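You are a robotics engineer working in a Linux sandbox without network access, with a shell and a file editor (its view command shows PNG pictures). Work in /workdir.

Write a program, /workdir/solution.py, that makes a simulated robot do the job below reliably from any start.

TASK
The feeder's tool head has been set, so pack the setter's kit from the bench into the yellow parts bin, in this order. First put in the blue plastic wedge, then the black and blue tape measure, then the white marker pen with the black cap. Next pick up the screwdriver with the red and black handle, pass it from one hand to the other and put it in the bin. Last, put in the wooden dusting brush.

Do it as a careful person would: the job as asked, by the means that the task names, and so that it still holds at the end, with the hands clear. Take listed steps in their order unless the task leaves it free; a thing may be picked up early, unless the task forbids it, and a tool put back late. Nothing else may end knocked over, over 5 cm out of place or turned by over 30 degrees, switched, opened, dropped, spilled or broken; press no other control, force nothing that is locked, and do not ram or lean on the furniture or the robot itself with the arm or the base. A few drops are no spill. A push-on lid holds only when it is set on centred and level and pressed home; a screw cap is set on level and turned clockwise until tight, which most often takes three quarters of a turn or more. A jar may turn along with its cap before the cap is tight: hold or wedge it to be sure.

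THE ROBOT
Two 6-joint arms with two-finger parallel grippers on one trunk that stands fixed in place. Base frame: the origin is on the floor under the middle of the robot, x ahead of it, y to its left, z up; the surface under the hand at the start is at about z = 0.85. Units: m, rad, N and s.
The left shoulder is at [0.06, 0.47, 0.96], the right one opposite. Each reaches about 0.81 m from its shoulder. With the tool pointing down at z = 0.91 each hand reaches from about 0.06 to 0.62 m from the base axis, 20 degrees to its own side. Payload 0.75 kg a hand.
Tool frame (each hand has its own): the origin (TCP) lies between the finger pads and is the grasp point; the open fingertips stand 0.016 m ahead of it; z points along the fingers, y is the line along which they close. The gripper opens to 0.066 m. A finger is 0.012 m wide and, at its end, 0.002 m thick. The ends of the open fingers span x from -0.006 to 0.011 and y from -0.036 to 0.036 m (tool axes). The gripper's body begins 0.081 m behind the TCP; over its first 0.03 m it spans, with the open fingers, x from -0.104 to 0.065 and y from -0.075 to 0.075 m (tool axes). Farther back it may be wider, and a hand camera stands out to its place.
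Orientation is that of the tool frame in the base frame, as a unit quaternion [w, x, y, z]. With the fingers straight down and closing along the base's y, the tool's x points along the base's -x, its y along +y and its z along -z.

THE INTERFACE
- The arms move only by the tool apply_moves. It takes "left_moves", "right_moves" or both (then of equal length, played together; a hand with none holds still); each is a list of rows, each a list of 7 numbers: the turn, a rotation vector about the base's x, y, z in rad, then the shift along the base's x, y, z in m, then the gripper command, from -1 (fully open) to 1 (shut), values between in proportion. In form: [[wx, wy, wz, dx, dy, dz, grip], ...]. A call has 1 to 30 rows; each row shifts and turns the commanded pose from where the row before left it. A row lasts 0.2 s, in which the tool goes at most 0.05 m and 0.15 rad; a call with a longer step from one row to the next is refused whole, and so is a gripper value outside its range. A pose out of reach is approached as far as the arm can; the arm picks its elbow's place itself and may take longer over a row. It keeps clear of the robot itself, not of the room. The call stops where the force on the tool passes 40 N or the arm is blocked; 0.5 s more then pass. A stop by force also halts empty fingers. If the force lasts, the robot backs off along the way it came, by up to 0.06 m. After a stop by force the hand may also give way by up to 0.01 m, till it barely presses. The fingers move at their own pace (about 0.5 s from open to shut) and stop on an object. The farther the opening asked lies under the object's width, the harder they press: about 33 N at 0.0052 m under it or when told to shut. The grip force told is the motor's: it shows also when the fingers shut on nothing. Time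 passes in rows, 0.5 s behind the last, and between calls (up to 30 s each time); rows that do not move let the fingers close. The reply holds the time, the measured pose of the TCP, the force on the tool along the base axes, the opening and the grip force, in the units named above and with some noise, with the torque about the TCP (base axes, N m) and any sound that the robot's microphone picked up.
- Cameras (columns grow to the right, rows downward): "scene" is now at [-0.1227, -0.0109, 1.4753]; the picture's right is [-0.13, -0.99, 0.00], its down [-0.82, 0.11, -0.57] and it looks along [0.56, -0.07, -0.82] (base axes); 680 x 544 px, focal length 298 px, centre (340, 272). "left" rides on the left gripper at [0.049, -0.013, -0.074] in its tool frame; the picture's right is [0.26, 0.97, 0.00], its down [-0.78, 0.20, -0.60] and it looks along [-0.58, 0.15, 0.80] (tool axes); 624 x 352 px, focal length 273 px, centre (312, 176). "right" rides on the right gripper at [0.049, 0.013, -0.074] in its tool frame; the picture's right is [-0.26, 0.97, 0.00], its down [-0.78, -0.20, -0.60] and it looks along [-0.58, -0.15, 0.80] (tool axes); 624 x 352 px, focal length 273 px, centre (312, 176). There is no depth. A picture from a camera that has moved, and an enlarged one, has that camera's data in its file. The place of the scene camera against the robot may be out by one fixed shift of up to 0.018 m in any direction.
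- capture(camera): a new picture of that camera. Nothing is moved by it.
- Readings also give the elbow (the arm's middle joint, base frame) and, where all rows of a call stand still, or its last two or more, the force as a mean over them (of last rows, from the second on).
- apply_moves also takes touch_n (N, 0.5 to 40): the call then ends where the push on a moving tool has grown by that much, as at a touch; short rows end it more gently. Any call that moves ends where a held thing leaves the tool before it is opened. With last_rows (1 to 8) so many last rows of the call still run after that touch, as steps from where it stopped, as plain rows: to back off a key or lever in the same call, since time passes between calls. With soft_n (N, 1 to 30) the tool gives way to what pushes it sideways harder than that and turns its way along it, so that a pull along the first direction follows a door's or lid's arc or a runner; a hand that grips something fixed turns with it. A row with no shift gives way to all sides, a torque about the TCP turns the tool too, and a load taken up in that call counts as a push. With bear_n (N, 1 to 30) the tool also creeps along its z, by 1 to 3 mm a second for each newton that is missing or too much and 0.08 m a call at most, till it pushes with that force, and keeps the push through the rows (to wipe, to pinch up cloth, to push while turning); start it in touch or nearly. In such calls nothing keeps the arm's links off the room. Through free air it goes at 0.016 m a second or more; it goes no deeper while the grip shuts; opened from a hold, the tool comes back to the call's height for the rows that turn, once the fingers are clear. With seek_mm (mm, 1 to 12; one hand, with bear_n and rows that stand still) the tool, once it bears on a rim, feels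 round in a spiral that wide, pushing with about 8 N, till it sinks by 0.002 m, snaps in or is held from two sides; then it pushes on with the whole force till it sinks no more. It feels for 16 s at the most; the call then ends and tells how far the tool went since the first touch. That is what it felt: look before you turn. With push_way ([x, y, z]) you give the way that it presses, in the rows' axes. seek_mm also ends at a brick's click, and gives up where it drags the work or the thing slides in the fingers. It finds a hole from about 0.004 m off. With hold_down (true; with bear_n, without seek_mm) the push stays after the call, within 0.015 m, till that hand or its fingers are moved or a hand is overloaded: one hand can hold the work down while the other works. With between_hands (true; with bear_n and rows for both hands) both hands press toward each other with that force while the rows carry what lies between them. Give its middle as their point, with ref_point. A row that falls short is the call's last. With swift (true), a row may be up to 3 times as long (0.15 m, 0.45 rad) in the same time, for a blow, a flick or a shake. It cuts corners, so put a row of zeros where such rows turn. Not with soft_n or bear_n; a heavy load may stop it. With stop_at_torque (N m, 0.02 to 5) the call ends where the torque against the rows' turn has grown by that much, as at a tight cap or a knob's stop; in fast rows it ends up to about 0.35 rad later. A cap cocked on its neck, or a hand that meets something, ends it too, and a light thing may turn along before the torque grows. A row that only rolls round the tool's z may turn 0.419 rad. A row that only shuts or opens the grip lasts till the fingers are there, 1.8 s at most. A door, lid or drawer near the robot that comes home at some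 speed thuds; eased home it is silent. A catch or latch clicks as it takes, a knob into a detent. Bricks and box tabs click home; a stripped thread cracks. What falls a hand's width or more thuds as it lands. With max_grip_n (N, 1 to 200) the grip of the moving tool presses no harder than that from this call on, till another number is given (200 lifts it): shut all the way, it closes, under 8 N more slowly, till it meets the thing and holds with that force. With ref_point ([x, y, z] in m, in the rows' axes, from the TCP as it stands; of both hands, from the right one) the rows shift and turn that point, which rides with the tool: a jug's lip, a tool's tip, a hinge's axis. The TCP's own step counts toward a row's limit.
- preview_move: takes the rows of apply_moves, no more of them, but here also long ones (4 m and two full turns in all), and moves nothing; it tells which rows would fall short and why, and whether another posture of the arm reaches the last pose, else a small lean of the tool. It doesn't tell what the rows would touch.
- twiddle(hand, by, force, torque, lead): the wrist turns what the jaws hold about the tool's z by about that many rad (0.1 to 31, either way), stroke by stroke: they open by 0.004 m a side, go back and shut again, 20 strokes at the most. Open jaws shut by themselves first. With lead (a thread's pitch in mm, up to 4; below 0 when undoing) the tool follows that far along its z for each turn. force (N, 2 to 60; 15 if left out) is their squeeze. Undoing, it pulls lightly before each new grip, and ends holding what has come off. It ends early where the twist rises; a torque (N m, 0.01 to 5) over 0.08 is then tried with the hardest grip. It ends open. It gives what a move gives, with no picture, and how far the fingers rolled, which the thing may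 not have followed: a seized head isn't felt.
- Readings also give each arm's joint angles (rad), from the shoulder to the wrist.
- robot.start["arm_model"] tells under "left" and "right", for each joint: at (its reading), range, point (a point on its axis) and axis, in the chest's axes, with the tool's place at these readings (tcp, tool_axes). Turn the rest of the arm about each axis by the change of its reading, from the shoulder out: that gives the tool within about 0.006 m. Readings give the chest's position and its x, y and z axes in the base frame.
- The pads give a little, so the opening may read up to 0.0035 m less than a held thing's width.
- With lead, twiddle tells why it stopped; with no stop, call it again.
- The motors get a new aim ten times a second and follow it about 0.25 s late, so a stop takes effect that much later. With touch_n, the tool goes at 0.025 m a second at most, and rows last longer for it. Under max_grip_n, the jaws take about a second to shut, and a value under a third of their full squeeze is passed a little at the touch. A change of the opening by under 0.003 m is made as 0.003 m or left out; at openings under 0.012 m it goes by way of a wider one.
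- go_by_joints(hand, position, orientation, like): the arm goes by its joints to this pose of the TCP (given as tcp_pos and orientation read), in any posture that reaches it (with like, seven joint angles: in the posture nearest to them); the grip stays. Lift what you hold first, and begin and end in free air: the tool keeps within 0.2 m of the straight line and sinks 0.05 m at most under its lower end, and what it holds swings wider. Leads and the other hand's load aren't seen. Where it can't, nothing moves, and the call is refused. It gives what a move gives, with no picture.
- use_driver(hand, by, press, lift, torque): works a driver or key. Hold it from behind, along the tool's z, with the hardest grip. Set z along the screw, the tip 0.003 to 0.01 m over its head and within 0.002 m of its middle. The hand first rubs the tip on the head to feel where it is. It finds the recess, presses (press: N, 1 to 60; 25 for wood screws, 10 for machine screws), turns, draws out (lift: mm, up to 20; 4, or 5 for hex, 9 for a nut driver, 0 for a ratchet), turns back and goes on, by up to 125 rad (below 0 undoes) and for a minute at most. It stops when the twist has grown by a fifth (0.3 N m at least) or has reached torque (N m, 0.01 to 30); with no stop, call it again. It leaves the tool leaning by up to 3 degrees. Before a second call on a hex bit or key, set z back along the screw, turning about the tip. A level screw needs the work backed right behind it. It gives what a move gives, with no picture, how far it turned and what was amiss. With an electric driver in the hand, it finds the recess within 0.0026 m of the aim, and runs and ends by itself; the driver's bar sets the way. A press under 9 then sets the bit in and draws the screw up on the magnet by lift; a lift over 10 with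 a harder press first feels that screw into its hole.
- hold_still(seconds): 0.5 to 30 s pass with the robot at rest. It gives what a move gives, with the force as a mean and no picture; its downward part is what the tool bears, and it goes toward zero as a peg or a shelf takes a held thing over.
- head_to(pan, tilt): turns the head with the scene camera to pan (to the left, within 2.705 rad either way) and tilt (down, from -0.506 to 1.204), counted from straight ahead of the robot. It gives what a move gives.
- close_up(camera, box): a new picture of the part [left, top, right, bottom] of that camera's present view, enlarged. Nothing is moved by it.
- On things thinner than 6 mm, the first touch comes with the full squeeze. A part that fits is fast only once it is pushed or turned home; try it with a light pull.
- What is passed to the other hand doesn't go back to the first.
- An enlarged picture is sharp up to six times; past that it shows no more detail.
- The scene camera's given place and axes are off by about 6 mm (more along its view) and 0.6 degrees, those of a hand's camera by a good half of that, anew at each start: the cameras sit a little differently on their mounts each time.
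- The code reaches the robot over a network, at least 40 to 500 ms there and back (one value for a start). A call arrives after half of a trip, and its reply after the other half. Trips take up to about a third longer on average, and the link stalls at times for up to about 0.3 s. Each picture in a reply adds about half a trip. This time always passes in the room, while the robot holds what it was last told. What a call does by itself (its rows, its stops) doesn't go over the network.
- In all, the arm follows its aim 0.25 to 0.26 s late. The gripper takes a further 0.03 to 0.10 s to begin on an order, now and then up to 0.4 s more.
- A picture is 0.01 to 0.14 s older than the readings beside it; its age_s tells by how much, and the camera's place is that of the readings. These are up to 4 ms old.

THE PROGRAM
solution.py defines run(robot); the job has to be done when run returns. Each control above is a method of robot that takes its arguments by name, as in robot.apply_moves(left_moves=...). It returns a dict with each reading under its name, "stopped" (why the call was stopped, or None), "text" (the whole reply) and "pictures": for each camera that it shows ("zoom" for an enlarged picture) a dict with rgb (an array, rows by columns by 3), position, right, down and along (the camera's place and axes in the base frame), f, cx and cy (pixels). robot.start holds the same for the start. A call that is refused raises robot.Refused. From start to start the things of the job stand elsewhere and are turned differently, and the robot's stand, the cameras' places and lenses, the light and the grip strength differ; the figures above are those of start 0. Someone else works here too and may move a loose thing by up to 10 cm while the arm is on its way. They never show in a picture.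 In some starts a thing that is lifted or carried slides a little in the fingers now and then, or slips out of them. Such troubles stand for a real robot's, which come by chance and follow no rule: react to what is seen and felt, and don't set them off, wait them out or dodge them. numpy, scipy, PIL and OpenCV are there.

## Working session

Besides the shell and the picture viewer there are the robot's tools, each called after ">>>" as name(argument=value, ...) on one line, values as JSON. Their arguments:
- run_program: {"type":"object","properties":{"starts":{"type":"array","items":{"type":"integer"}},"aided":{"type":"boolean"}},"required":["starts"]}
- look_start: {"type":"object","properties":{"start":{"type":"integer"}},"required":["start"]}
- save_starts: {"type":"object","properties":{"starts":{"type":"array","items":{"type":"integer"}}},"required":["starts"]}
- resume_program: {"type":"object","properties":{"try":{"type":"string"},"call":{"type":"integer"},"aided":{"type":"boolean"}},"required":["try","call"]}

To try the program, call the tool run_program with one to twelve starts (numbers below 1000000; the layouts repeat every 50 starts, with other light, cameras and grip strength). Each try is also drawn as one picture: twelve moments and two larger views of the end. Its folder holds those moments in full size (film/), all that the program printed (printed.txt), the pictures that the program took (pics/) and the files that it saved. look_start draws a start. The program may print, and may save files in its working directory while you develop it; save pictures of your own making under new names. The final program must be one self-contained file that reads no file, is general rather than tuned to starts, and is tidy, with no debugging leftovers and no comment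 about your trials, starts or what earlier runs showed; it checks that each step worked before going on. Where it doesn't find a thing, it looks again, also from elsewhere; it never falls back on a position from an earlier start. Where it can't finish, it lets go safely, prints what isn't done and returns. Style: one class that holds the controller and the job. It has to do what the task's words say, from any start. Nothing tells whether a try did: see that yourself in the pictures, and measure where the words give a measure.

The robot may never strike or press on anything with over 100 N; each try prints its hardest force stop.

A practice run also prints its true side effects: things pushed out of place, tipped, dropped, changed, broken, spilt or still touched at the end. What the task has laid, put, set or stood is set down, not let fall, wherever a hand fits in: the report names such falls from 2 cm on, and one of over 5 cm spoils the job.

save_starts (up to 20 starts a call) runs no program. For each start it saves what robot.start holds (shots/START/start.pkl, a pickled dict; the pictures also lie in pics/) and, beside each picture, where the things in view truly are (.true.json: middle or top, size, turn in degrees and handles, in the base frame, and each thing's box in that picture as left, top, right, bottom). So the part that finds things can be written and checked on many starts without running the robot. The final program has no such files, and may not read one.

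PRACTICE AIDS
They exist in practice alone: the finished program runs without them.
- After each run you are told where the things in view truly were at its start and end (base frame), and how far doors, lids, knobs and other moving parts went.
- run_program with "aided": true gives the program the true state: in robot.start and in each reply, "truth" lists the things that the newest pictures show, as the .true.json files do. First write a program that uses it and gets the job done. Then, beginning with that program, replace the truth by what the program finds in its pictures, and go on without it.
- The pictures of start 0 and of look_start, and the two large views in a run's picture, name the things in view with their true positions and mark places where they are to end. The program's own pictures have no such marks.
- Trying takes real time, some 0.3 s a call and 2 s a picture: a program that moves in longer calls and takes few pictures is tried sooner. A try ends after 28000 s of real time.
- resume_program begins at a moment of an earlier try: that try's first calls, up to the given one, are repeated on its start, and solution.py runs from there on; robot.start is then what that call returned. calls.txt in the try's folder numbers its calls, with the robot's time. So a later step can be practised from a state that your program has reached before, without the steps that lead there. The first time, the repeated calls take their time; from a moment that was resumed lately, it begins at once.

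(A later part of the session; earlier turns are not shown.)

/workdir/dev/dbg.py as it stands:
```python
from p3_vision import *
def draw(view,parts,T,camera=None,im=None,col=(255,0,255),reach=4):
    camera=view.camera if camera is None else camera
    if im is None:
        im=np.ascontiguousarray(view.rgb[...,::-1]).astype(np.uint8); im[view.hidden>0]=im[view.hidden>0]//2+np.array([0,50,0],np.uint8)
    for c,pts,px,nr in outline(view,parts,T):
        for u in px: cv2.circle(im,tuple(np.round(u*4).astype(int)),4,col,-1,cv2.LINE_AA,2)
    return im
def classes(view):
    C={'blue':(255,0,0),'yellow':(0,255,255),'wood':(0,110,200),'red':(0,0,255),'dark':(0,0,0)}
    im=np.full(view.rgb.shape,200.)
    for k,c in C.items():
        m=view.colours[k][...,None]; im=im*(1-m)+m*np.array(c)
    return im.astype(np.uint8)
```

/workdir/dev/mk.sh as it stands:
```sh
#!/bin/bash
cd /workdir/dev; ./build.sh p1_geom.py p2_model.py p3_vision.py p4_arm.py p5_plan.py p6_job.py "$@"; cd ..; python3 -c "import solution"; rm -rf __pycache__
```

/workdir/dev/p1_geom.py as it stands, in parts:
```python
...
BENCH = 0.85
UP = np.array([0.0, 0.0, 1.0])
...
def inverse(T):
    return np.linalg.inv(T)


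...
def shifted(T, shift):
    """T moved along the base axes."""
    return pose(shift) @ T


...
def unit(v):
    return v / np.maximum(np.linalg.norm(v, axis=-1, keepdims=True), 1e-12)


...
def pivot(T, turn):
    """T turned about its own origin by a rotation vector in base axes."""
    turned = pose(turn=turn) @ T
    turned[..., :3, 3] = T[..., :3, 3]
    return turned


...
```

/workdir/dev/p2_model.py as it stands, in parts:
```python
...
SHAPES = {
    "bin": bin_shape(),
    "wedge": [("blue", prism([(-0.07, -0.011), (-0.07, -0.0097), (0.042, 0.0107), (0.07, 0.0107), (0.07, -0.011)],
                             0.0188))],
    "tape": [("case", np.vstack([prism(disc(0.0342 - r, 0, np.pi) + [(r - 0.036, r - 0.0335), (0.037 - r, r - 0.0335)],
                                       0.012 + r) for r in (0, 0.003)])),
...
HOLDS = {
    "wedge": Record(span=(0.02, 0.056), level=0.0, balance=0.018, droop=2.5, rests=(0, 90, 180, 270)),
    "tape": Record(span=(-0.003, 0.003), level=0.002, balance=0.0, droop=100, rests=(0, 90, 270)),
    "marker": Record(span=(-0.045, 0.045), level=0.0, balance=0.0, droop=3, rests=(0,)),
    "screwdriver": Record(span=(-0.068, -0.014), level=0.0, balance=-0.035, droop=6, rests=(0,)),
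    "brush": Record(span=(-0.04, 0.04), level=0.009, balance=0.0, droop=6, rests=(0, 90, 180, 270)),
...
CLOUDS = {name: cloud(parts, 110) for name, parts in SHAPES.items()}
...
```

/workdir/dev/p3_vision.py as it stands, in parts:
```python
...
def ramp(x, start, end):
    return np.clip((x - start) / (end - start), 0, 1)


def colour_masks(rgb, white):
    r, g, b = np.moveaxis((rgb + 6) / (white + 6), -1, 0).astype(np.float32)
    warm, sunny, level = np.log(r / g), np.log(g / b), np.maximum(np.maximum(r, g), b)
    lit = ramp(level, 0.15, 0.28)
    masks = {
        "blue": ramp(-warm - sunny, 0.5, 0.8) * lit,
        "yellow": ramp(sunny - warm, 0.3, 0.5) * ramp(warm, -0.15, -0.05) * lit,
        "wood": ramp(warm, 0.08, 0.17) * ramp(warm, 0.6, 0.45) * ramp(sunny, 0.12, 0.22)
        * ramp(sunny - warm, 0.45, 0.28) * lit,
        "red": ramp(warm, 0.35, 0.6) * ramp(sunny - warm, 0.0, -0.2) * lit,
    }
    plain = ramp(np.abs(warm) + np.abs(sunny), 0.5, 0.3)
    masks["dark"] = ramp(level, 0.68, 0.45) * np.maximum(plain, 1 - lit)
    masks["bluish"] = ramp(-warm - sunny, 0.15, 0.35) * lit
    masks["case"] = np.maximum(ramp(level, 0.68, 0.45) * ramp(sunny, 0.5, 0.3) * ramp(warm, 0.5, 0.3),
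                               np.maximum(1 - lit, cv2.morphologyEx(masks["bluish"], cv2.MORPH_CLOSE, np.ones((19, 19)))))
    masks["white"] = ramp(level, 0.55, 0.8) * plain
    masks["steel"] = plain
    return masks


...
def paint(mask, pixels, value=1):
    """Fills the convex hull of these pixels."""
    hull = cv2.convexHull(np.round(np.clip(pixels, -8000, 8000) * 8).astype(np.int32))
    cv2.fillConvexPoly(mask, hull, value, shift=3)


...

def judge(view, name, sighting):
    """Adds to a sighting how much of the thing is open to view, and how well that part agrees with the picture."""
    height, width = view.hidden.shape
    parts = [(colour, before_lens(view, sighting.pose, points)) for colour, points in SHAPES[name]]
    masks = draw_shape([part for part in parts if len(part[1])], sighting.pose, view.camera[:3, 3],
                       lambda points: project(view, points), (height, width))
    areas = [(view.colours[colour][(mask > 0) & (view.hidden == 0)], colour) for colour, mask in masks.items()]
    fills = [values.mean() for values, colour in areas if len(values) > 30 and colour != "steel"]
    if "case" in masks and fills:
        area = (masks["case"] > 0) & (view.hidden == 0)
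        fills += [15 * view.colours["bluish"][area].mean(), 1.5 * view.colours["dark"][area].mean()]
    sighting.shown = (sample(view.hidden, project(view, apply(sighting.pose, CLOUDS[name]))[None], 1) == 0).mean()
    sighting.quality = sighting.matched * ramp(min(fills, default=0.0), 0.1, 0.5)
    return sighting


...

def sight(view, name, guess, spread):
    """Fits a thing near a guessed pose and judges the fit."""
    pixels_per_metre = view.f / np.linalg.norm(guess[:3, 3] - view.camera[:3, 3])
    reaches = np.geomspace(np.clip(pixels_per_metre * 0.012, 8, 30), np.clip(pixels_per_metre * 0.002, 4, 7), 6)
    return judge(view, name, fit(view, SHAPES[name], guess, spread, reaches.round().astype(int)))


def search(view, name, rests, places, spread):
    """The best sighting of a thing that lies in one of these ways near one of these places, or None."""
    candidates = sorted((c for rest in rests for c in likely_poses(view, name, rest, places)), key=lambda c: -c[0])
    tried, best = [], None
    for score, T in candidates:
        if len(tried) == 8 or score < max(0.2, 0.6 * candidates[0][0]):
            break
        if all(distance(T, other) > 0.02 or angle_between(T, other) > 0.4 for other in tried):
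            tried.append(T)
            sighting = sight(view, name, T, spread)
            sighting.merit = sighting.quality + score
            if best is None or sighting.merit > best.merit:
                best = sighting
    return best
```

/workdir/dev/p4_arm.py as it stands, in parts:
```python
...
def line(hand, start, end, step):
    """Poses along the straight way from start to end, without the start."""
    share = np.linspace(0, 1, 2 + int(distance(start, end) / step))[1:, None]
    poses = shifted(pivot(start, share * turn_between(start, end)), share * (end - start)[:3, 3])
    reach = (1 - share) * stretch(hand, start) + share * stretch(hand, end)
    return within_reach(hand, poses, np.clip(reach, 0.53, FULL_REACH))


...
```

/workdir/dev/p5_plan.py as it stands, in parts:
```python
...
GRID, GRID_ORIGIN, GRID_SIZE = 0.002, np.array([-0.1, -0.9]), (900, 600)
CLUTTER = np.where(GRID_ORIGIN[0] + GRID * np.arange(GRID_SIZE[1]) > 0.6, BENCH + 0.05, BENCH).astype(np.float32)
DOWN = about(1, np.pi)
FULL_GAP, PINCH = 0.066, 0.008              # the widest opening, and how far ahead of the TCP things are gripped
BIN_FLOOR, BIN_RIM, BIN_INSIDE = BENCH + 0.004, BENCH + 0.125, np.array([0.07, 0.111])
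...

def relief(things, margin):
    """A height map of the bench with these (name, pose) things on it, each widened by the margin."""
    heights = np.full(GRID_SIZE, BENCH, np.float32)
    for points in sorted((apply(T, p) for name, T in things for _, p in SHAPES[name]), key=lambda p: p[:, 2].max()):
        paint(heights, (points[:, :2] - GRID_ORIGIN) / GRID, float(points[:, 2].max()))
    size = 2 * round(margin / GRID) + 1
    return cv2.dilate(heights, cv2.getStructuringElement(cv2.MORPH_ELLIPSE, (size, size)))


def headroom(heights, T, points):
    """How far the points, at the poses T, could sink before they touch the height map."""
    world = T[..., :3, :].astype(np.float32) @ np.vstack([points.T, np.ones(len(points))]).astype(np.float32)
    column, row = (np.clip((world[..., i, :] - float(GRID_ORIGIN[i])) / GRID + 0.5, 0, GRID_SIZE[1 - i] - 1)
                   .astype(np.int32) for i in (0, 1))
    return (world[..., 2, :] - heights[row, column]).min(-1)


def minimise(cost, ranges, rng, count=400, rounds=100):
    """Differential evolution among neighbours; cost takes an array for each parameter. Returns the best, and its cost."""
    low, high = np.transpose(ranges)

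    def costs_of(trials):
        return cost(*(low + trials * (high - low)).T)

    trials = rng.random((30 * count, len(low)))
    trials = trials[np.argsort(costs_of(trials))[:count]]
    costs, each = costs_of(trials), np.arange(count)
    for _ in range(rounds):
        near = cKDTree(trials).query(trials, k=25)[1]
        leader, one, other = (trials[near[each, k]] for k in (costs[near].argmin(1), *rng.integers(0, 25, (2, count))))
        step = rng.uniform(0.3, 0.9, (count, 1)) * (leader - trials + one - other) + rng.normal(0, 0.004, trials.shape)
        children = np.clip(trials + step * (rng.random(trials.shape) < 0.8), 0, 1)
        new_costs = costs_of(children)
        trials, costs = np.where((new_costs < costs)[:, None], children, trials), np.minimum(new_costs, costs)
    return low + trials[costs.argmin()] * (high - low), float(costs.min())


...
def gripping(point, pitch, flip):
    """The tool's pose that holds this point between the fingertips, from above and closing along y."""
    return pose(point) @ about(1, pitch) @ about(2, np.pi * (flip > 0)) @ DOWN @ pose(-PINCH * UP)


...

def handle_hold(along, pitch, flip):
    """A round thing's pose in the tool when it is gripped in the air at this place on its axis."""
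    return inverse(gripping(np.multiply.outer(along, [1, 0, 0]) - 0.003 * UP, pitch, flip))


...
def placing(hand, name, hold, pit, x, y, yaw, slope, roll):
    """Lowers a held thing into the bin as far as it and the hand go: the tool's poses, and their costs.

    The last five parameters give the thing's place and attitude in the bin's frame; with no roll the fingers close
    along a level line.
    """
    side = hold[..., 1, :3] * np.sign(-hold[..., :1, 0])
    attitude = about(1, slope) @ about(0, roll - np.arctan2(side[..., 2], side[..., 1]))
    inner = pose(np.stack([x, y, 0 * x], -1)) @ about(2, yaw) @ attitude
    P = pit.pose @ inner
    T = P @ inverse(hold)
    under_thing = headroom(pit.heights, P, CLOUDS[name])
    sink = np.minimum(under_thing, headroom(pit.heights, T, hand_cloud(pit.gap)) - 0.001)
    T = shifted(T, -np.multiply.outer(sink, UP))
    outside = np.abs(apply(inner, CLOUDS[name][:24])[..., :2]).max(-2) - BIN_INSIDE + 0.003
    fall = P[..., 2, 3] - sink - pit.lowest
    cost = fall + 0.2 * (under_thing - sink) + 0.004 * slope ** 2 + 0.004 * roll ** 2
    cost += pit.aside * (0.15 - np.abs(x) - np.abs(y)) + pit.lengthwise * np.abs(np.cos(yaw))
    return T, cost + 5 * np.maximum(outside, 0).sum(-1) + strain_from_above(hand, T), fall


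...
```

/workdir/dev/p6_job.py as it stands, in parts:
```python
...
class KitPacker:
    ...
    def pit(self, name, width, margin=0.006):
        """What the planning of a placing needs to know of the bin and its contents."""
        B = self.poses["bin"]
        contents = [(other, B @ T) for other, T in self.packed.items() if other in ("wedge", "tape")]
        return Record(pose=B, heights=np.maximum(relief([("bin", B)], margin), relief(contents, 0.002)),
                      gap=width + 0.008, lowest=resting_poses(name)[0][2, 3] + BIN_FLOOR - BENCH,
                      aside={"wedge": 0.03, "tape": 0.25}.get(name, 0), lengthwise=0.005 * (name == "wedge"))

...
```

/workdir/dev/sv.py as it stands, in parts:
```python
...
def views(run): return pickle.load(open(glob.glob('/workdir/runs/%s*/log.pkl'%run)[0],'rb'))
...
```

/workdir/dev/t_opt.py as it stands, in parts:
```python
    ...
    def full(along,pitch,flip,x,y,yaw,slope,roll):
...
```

View /workdir/tmp/b.png

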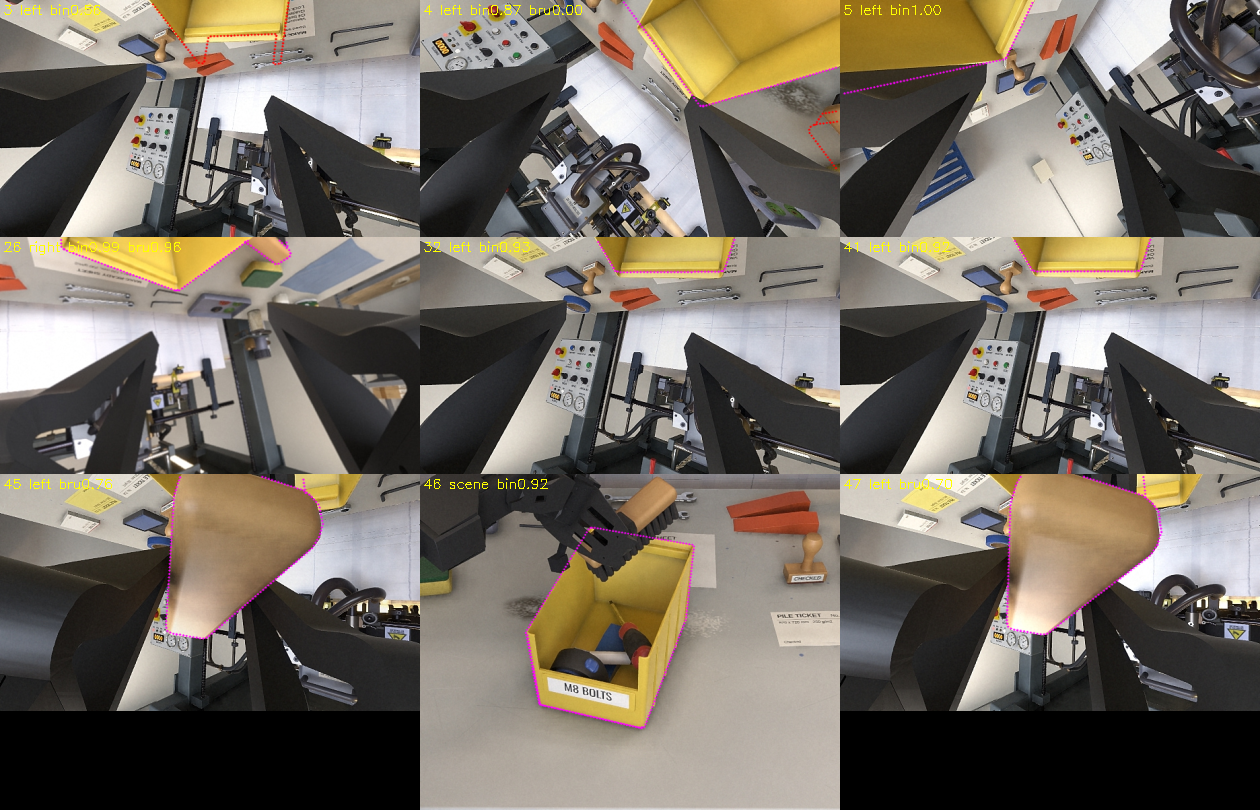

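View /workdir/tmp/a.png

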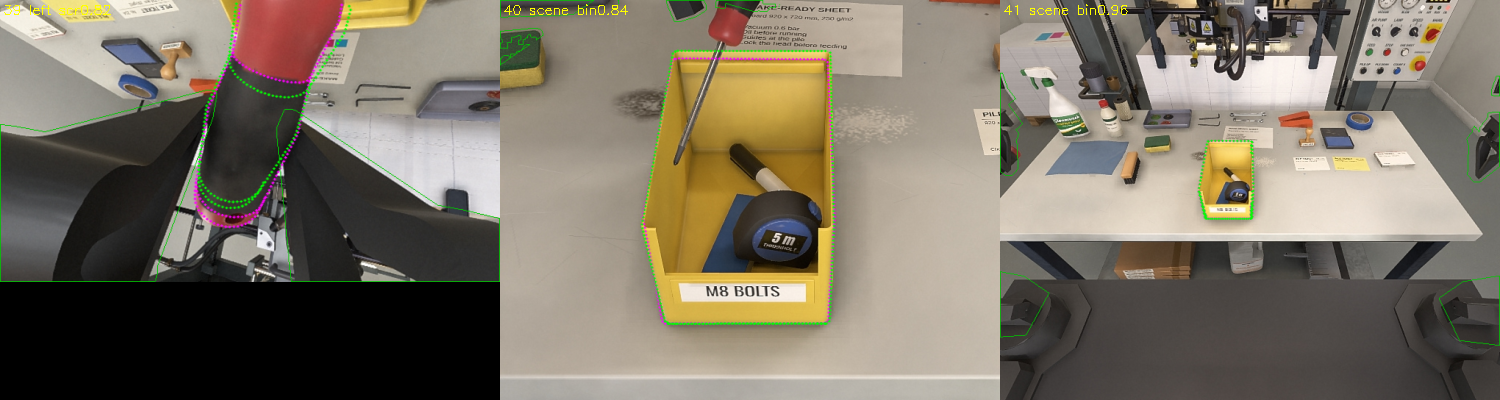

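```bash
cd /workdir/dev; python3 - <<'EOF'
from sv import *
for run in ('016_start1','016_start0'):
  last=None
  for i,r in enumerate(views(run)):
    t=r['truth'].get('bin')
    if t and t['centre']!=last: print(run,i,r['n'],r['tag'],t['centre'],t['yaw']); last=t['centre']
print(views('016_start3')[-1]['truth']['tape'])
EOF
sed -n '/^16[89]/,/^191/p' ../runs/016_start1/calls.txt | head -30 | cut -c1-150; ls ../runs/016_start1/film
```

```text
016_start1 0 6 scene [0.372, -0.045, 0.912] -114.0
016_start1 21 110 right [0.373, -0.043, 0.912] -113.0
016_start1 27 149 left [0.373, -0.044, 0.912] -113.0
016_start1 33 188 left [0.363, -0.061, 0.912] -113.0
016_start1 45 265 left [0.363, -0.06, 0.912] -113.0
016_start0 0 6 scene [0.402, -0.069, 0.912] 25.0
016_start0 6 18 left [0.451, -0.123, 0.912] 25.0
{'name': 'tape measure', 'centre': [0.49, 0.041, 0.892], 'size': [0.072, 0.032, 0.067], 'yaw': -110.0, 'tilt': 11, 'foot_top_z': [0.856, 0.928]}
168 263.4 s capture
169 265.0 s apply_moves
170 271.2 s apply_moves
171 271.6 s capture
172 276.0 s apply_moves
173 277.6 s apply_moves
174 278.0 s capture
175 279.2 s apply_moves
176 280.3 s apply_moves
177 281.4 s apply_moves
178 282.4 s apply_moves
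179 283.4 s apply_moves
180 284.5 s apply_moves
181 285.7 s apply_moves
182 286.8 s apply_moves
183 288.4 s apply_moves
184 289.9 s apply_moves
185 292.4 s apply_moves
186 294.6 s apply_moves
187 298.4 s apply_moves
188 298.8 s capture
189 304.2 s apply_moves
190 304.6 s capture
191 305.3 s close_up
00_0s.png
01_25s.png
02_48s.png
03_65s.png
04_89s.png
05_114s.png
06_149s.png
07_188s.png
08_234s.png
09_276s.png
10_343s.png
11_412s.png
```

View /workdir/runs/016_start1/film/09_276s.png

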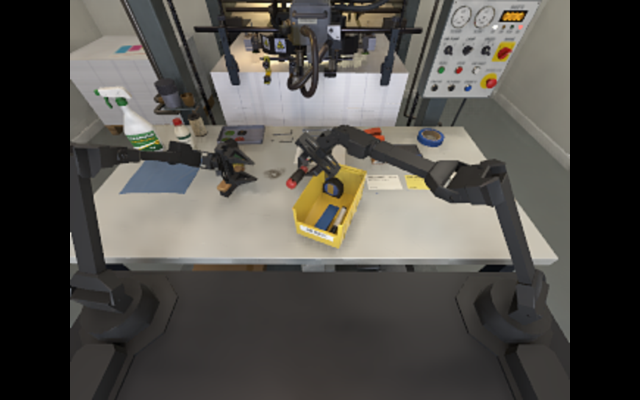

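```bash
cd /workdir/dev; cp p6_job.py old_p6.py; python3 - <<'EOF'
import re
# ---- vision
s=open('p3_vision.py').read()
s=s.replace('"blue": ramp(-warm - sunny, 0.5, 0.8) * lit,','"blue": ramp(-warm - sunny, 0.2, 0.45) * lit,')
s=s.replace('''    masks["bluish"] = ramp(-warm - sunny, 0.15, 0.35) * lit
    masks["case"] = np.maximum(ramp(level, 0.68, 0.45) * ramp(sunny, 0.5, 0.3) * ramp(warm, 0.5, 0.3),
                               np.maximum(1 - lit, cv2.morphologyEx(masks["bluish"], cv2.MORPH_CLOSE, np.ones((19, 19)))))
''','''    label = cv2.morphologyEx(masks["blue"], cv2.MORPH_CLOSE, np.ones((19, 19)))
    masks["case"] = np.max([ramp(level, 0.68, 0.45) * ramp(sunny, 0.5, 0.3) * ramp(warm, 0.5, 0.3), 1 - lit, label], 0)
''')
s=s.replace('''    if "case" in masks and fills:
        area = (masks["case"] > 0) & (view.hidden == 0)
        fills += [15 * view.colours["bluish"][area].mean(), 1.5 * view.colours["dark"][area].mean()]
''','''    if strict and "case" in masks and fills:
        area = (masks["case"] > 0) & (view.hidden == 0)
        fills += [15 * view.colours["blue"][area].mean(), 1.5 * view.colours["dark"][area].mean()]
''')
s=s.replace('''def judge(view, name, sighting):
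    """Adds to a sighting how much of the thing is open to view, and how well that part agrees with the picture."""
''','''def judge(view, name, sighting, strict=False):
    """Adds to a sighting how much of the thing is open to view, and how well that part agrees with the picture.

    A strict judge also wants to see both the black and the blue of the tape measure's case.
    """
''')
s=s.replace('def sight(view, name, guess, spread):','def sight(view, name, guess, spread, strict=False):')
s=s.replace('reaches.round().astype(int)))','reaches.round().astype(int)), strict)')
s=s.replace('''def search(view, name, rests, places, spread):''','''def search(view, name, rests, places, spread, strict=True):''')
s=s.replace('sighting = sight(view, name, T, spread)','sighting = sight(view, name, T, spread, strict)')
open('p3_vision.py','w').write(s)

# ---- planning
s=open('p5_plan.py').read()
old=s[s.index('def relief('):s.index('def headroom(')]
new='''def widened(heights, margin):
    size = 2 * round(margin / GRID) + 1
    return cv2.dilate(heights, cv2.getStructuringElement(cv2.MORPH_ELLIPSE, (size, size)))


def relief(things, margin, ground=BENCH):
    """A height map of the ground with these (name, pose) things on it, each widened by the margin."""
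    heights = np.full(GRID_SIZE, ground, np.float32)
    for points in (apply(T, part) for name, T in things for _, part in SHAPES[name]):
        under = np.zeros(GRID_SIZE, np.uint8)
        paint(under, (points[:, :2] - GRID_ORIGIN) / GRID)
        under, faces = under > 0, ConvexHull(points).equations
        faces = faces[faces[:, 2] > 0.2]
        tops = -(CELLS[under] @ faces[:, :2].T + faces[:, 3]) / faces[:, 2]
        heights[under] = np.maximum(heights[under], tops.min(1, initial=points[:, 2].max()))
    return widened(heights, margin)


'''
s=s.replace(old,new)
s=s.replace('''CLUTTER = np.where(GRID_ORIGIN[0] + GRID * np.arange(GRID_SIZE[1]) > 0.6, BENCH + 0.05, BENCH).astype(np.float32)
''','''CELLS = GRID_ORIGIN + GRID * np.stack(np.meshgrid(np.arange(GRID_SIZE[1]), np.arange(GRID_SIZE[0])), -1)
CLUTTER = np.where(CELLS[..., 0] > 0.6, BENCH + 0.05, BENCH).astype(np.float32)
''')
s=s.replace('''def minimise(cost''','''def settled(name, P, heights):
    """The pose in which a thing comes to rest on the height map when it sinks and tips from P."""
    side = unit(np.cross(UP, P[:3, 0]))
    poses = pivot(P, np.outer(np.arcsin(P[2, 0]) + np.linspace(-0.6, 0.6, 61), side))
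    poses = shifted(poses, -np.outer(headroom(heights, poses, CLOUDS[name]), UP))
    return poses[apply(poses, [[HOLDS[name].balance, 0, 0]])[:, 0, 2].argmin()]


def minimise(cost''')
s=s.replace('''    outside = np.abs(apply(inner, CLOUDS[name][:24])[..., :2]).max(-2) - BIN_INSIDE + 0.003
''','''    outside = np.abs(apply(inner, CLOUDS[name][:24])[..., :2]).max(-2) - pit.inside
''')
s=s.replace('''    """Lowers a held thing into the bin as far as it and the hand go: the tool's poses, and their costs.

    The last five parameters give the thing's place and attitude in the bin's frame; with no roll the fingers close
    along a level line.
''','''    """Lowers a held thing into a pit as far as it and the hand go: the tool's poses, their costs, the fall left.

    The last five parameters give the thing's place and attitude in the pit's frame; with no roll the fingers close
    along a level line.
''')
s=s.replace('''def handle_hold(along, pitch, flip):
    """A round thing's pose in the tool when it is gripped in the air at this place on its axis."""
    return inverse(gripping(np.multiply.outer(along, [1, 0, 0]) - 0.003 * UP, pitch, flip))
''','''def fresh_hold(name, along, pitch, flip):
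    """A thing's pose in the tool when it is gripped at this place on its axis."""
    return inverse(gripping(np.multiply.outer(along, [1, 0, 0]) + HOLDS[name].level * UP, pitch, flip))
''')
open('p5_plan.py','w').write(s)
s=open('p2_model.py').read()
s=s.replace('"screwdriver": Record(span=(-0.068, -0.014), level=0.0,','"screwdriver": Record(span=(-0.068, -0.014), level=-0.002,')
open('p2_model.py','w').write(s)
EOF
cat t_search.py; cat dbg.py | head -40
```

```text
from common import *
import time,sys,glob
np.set_printoptions(precision=2,suppress=True,linewidth=150)
PL=[(x,y) for x in np.arange(.26,.8,TILE) for y in np.arange(-.56,.6,TILE)]
SP=[.02,.02,.01,.03,.03,.15]
for d in sorted(glob.glob('/workdir/runs/005_*')):
    L=load(d+'/log.pkl'); tr={}
    for e in L: tr.update(truth(e['truth']))
    v=make_view(L[0]['pic']); t0=time.time()
    b=search(v,'bin',resting_poses('bin'),PL,SP)
    def err(n,s):
        P=true_pose(n,tr[n]); return '%s q%.2f m%.2f sc%.2f sh%.2f e%s y%.0f'%(n[:5],s.quality,s.matched,s.merit-s.quality,s.shown,np.round((s.pose-P)[:3,3]*1000).astype(int),np.degrees(turn_between(P,s.pose)[2]))
    fl=sight(v,'bin',b.pose@about(2,np.pi),SP)
    print(d[-8:],err('bin',b),'flip q%.2f'%fl.quality,'t%.1f'%(time.time()-t0))
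    for k in (1,2):
        v=make_view(L[k]['pic']); paint(v.hidden,project(v,apply(b.pose,corners(SHAPES['bin']))))
        o=[]; t0=time.time()
        for n in HOLDS:
            s=search(v,n,resting_poses(n)[:1],PL,SP)
            if s: o.append(err(n,s))
        print('   ',k,' | '.join(o),'t%.1f'%(time.time()-t0))
from p3_vision import *
def draw(view,parts,T,camera=None,im=None,col=(255,0,255),reach=4):
    camera=view.camera if camera is None else camera
    if im is None:
        im=np.ascontiguousarray(view.rgb[...,::-1]).astype(np.uint8); im[view.hidden>0]=im[view.hidden>0]//2+np.array([0,50,0],np.uint8)
    for c,pts,px,nr in outline(view,parts,T):
        for u in px: cv2.circle(im,tuple(np.round(u*4).astype(int)),4,col,-1,cv2.LINE_AA,2)
    return im
def classes(view):
    C={'blue':(255,0,0),'yellow':(0,255,255),'wood':(0,110,200),'red':(0,0,255),'dark':(0,0,0)}
    im=np.full(view.rgb.shape,200.)
    for k,c in C.items():
        m=view.colours[k][...,None]; im=im*(1-m)+m*np.array(c)
    return im.astype(np.uint8)
```

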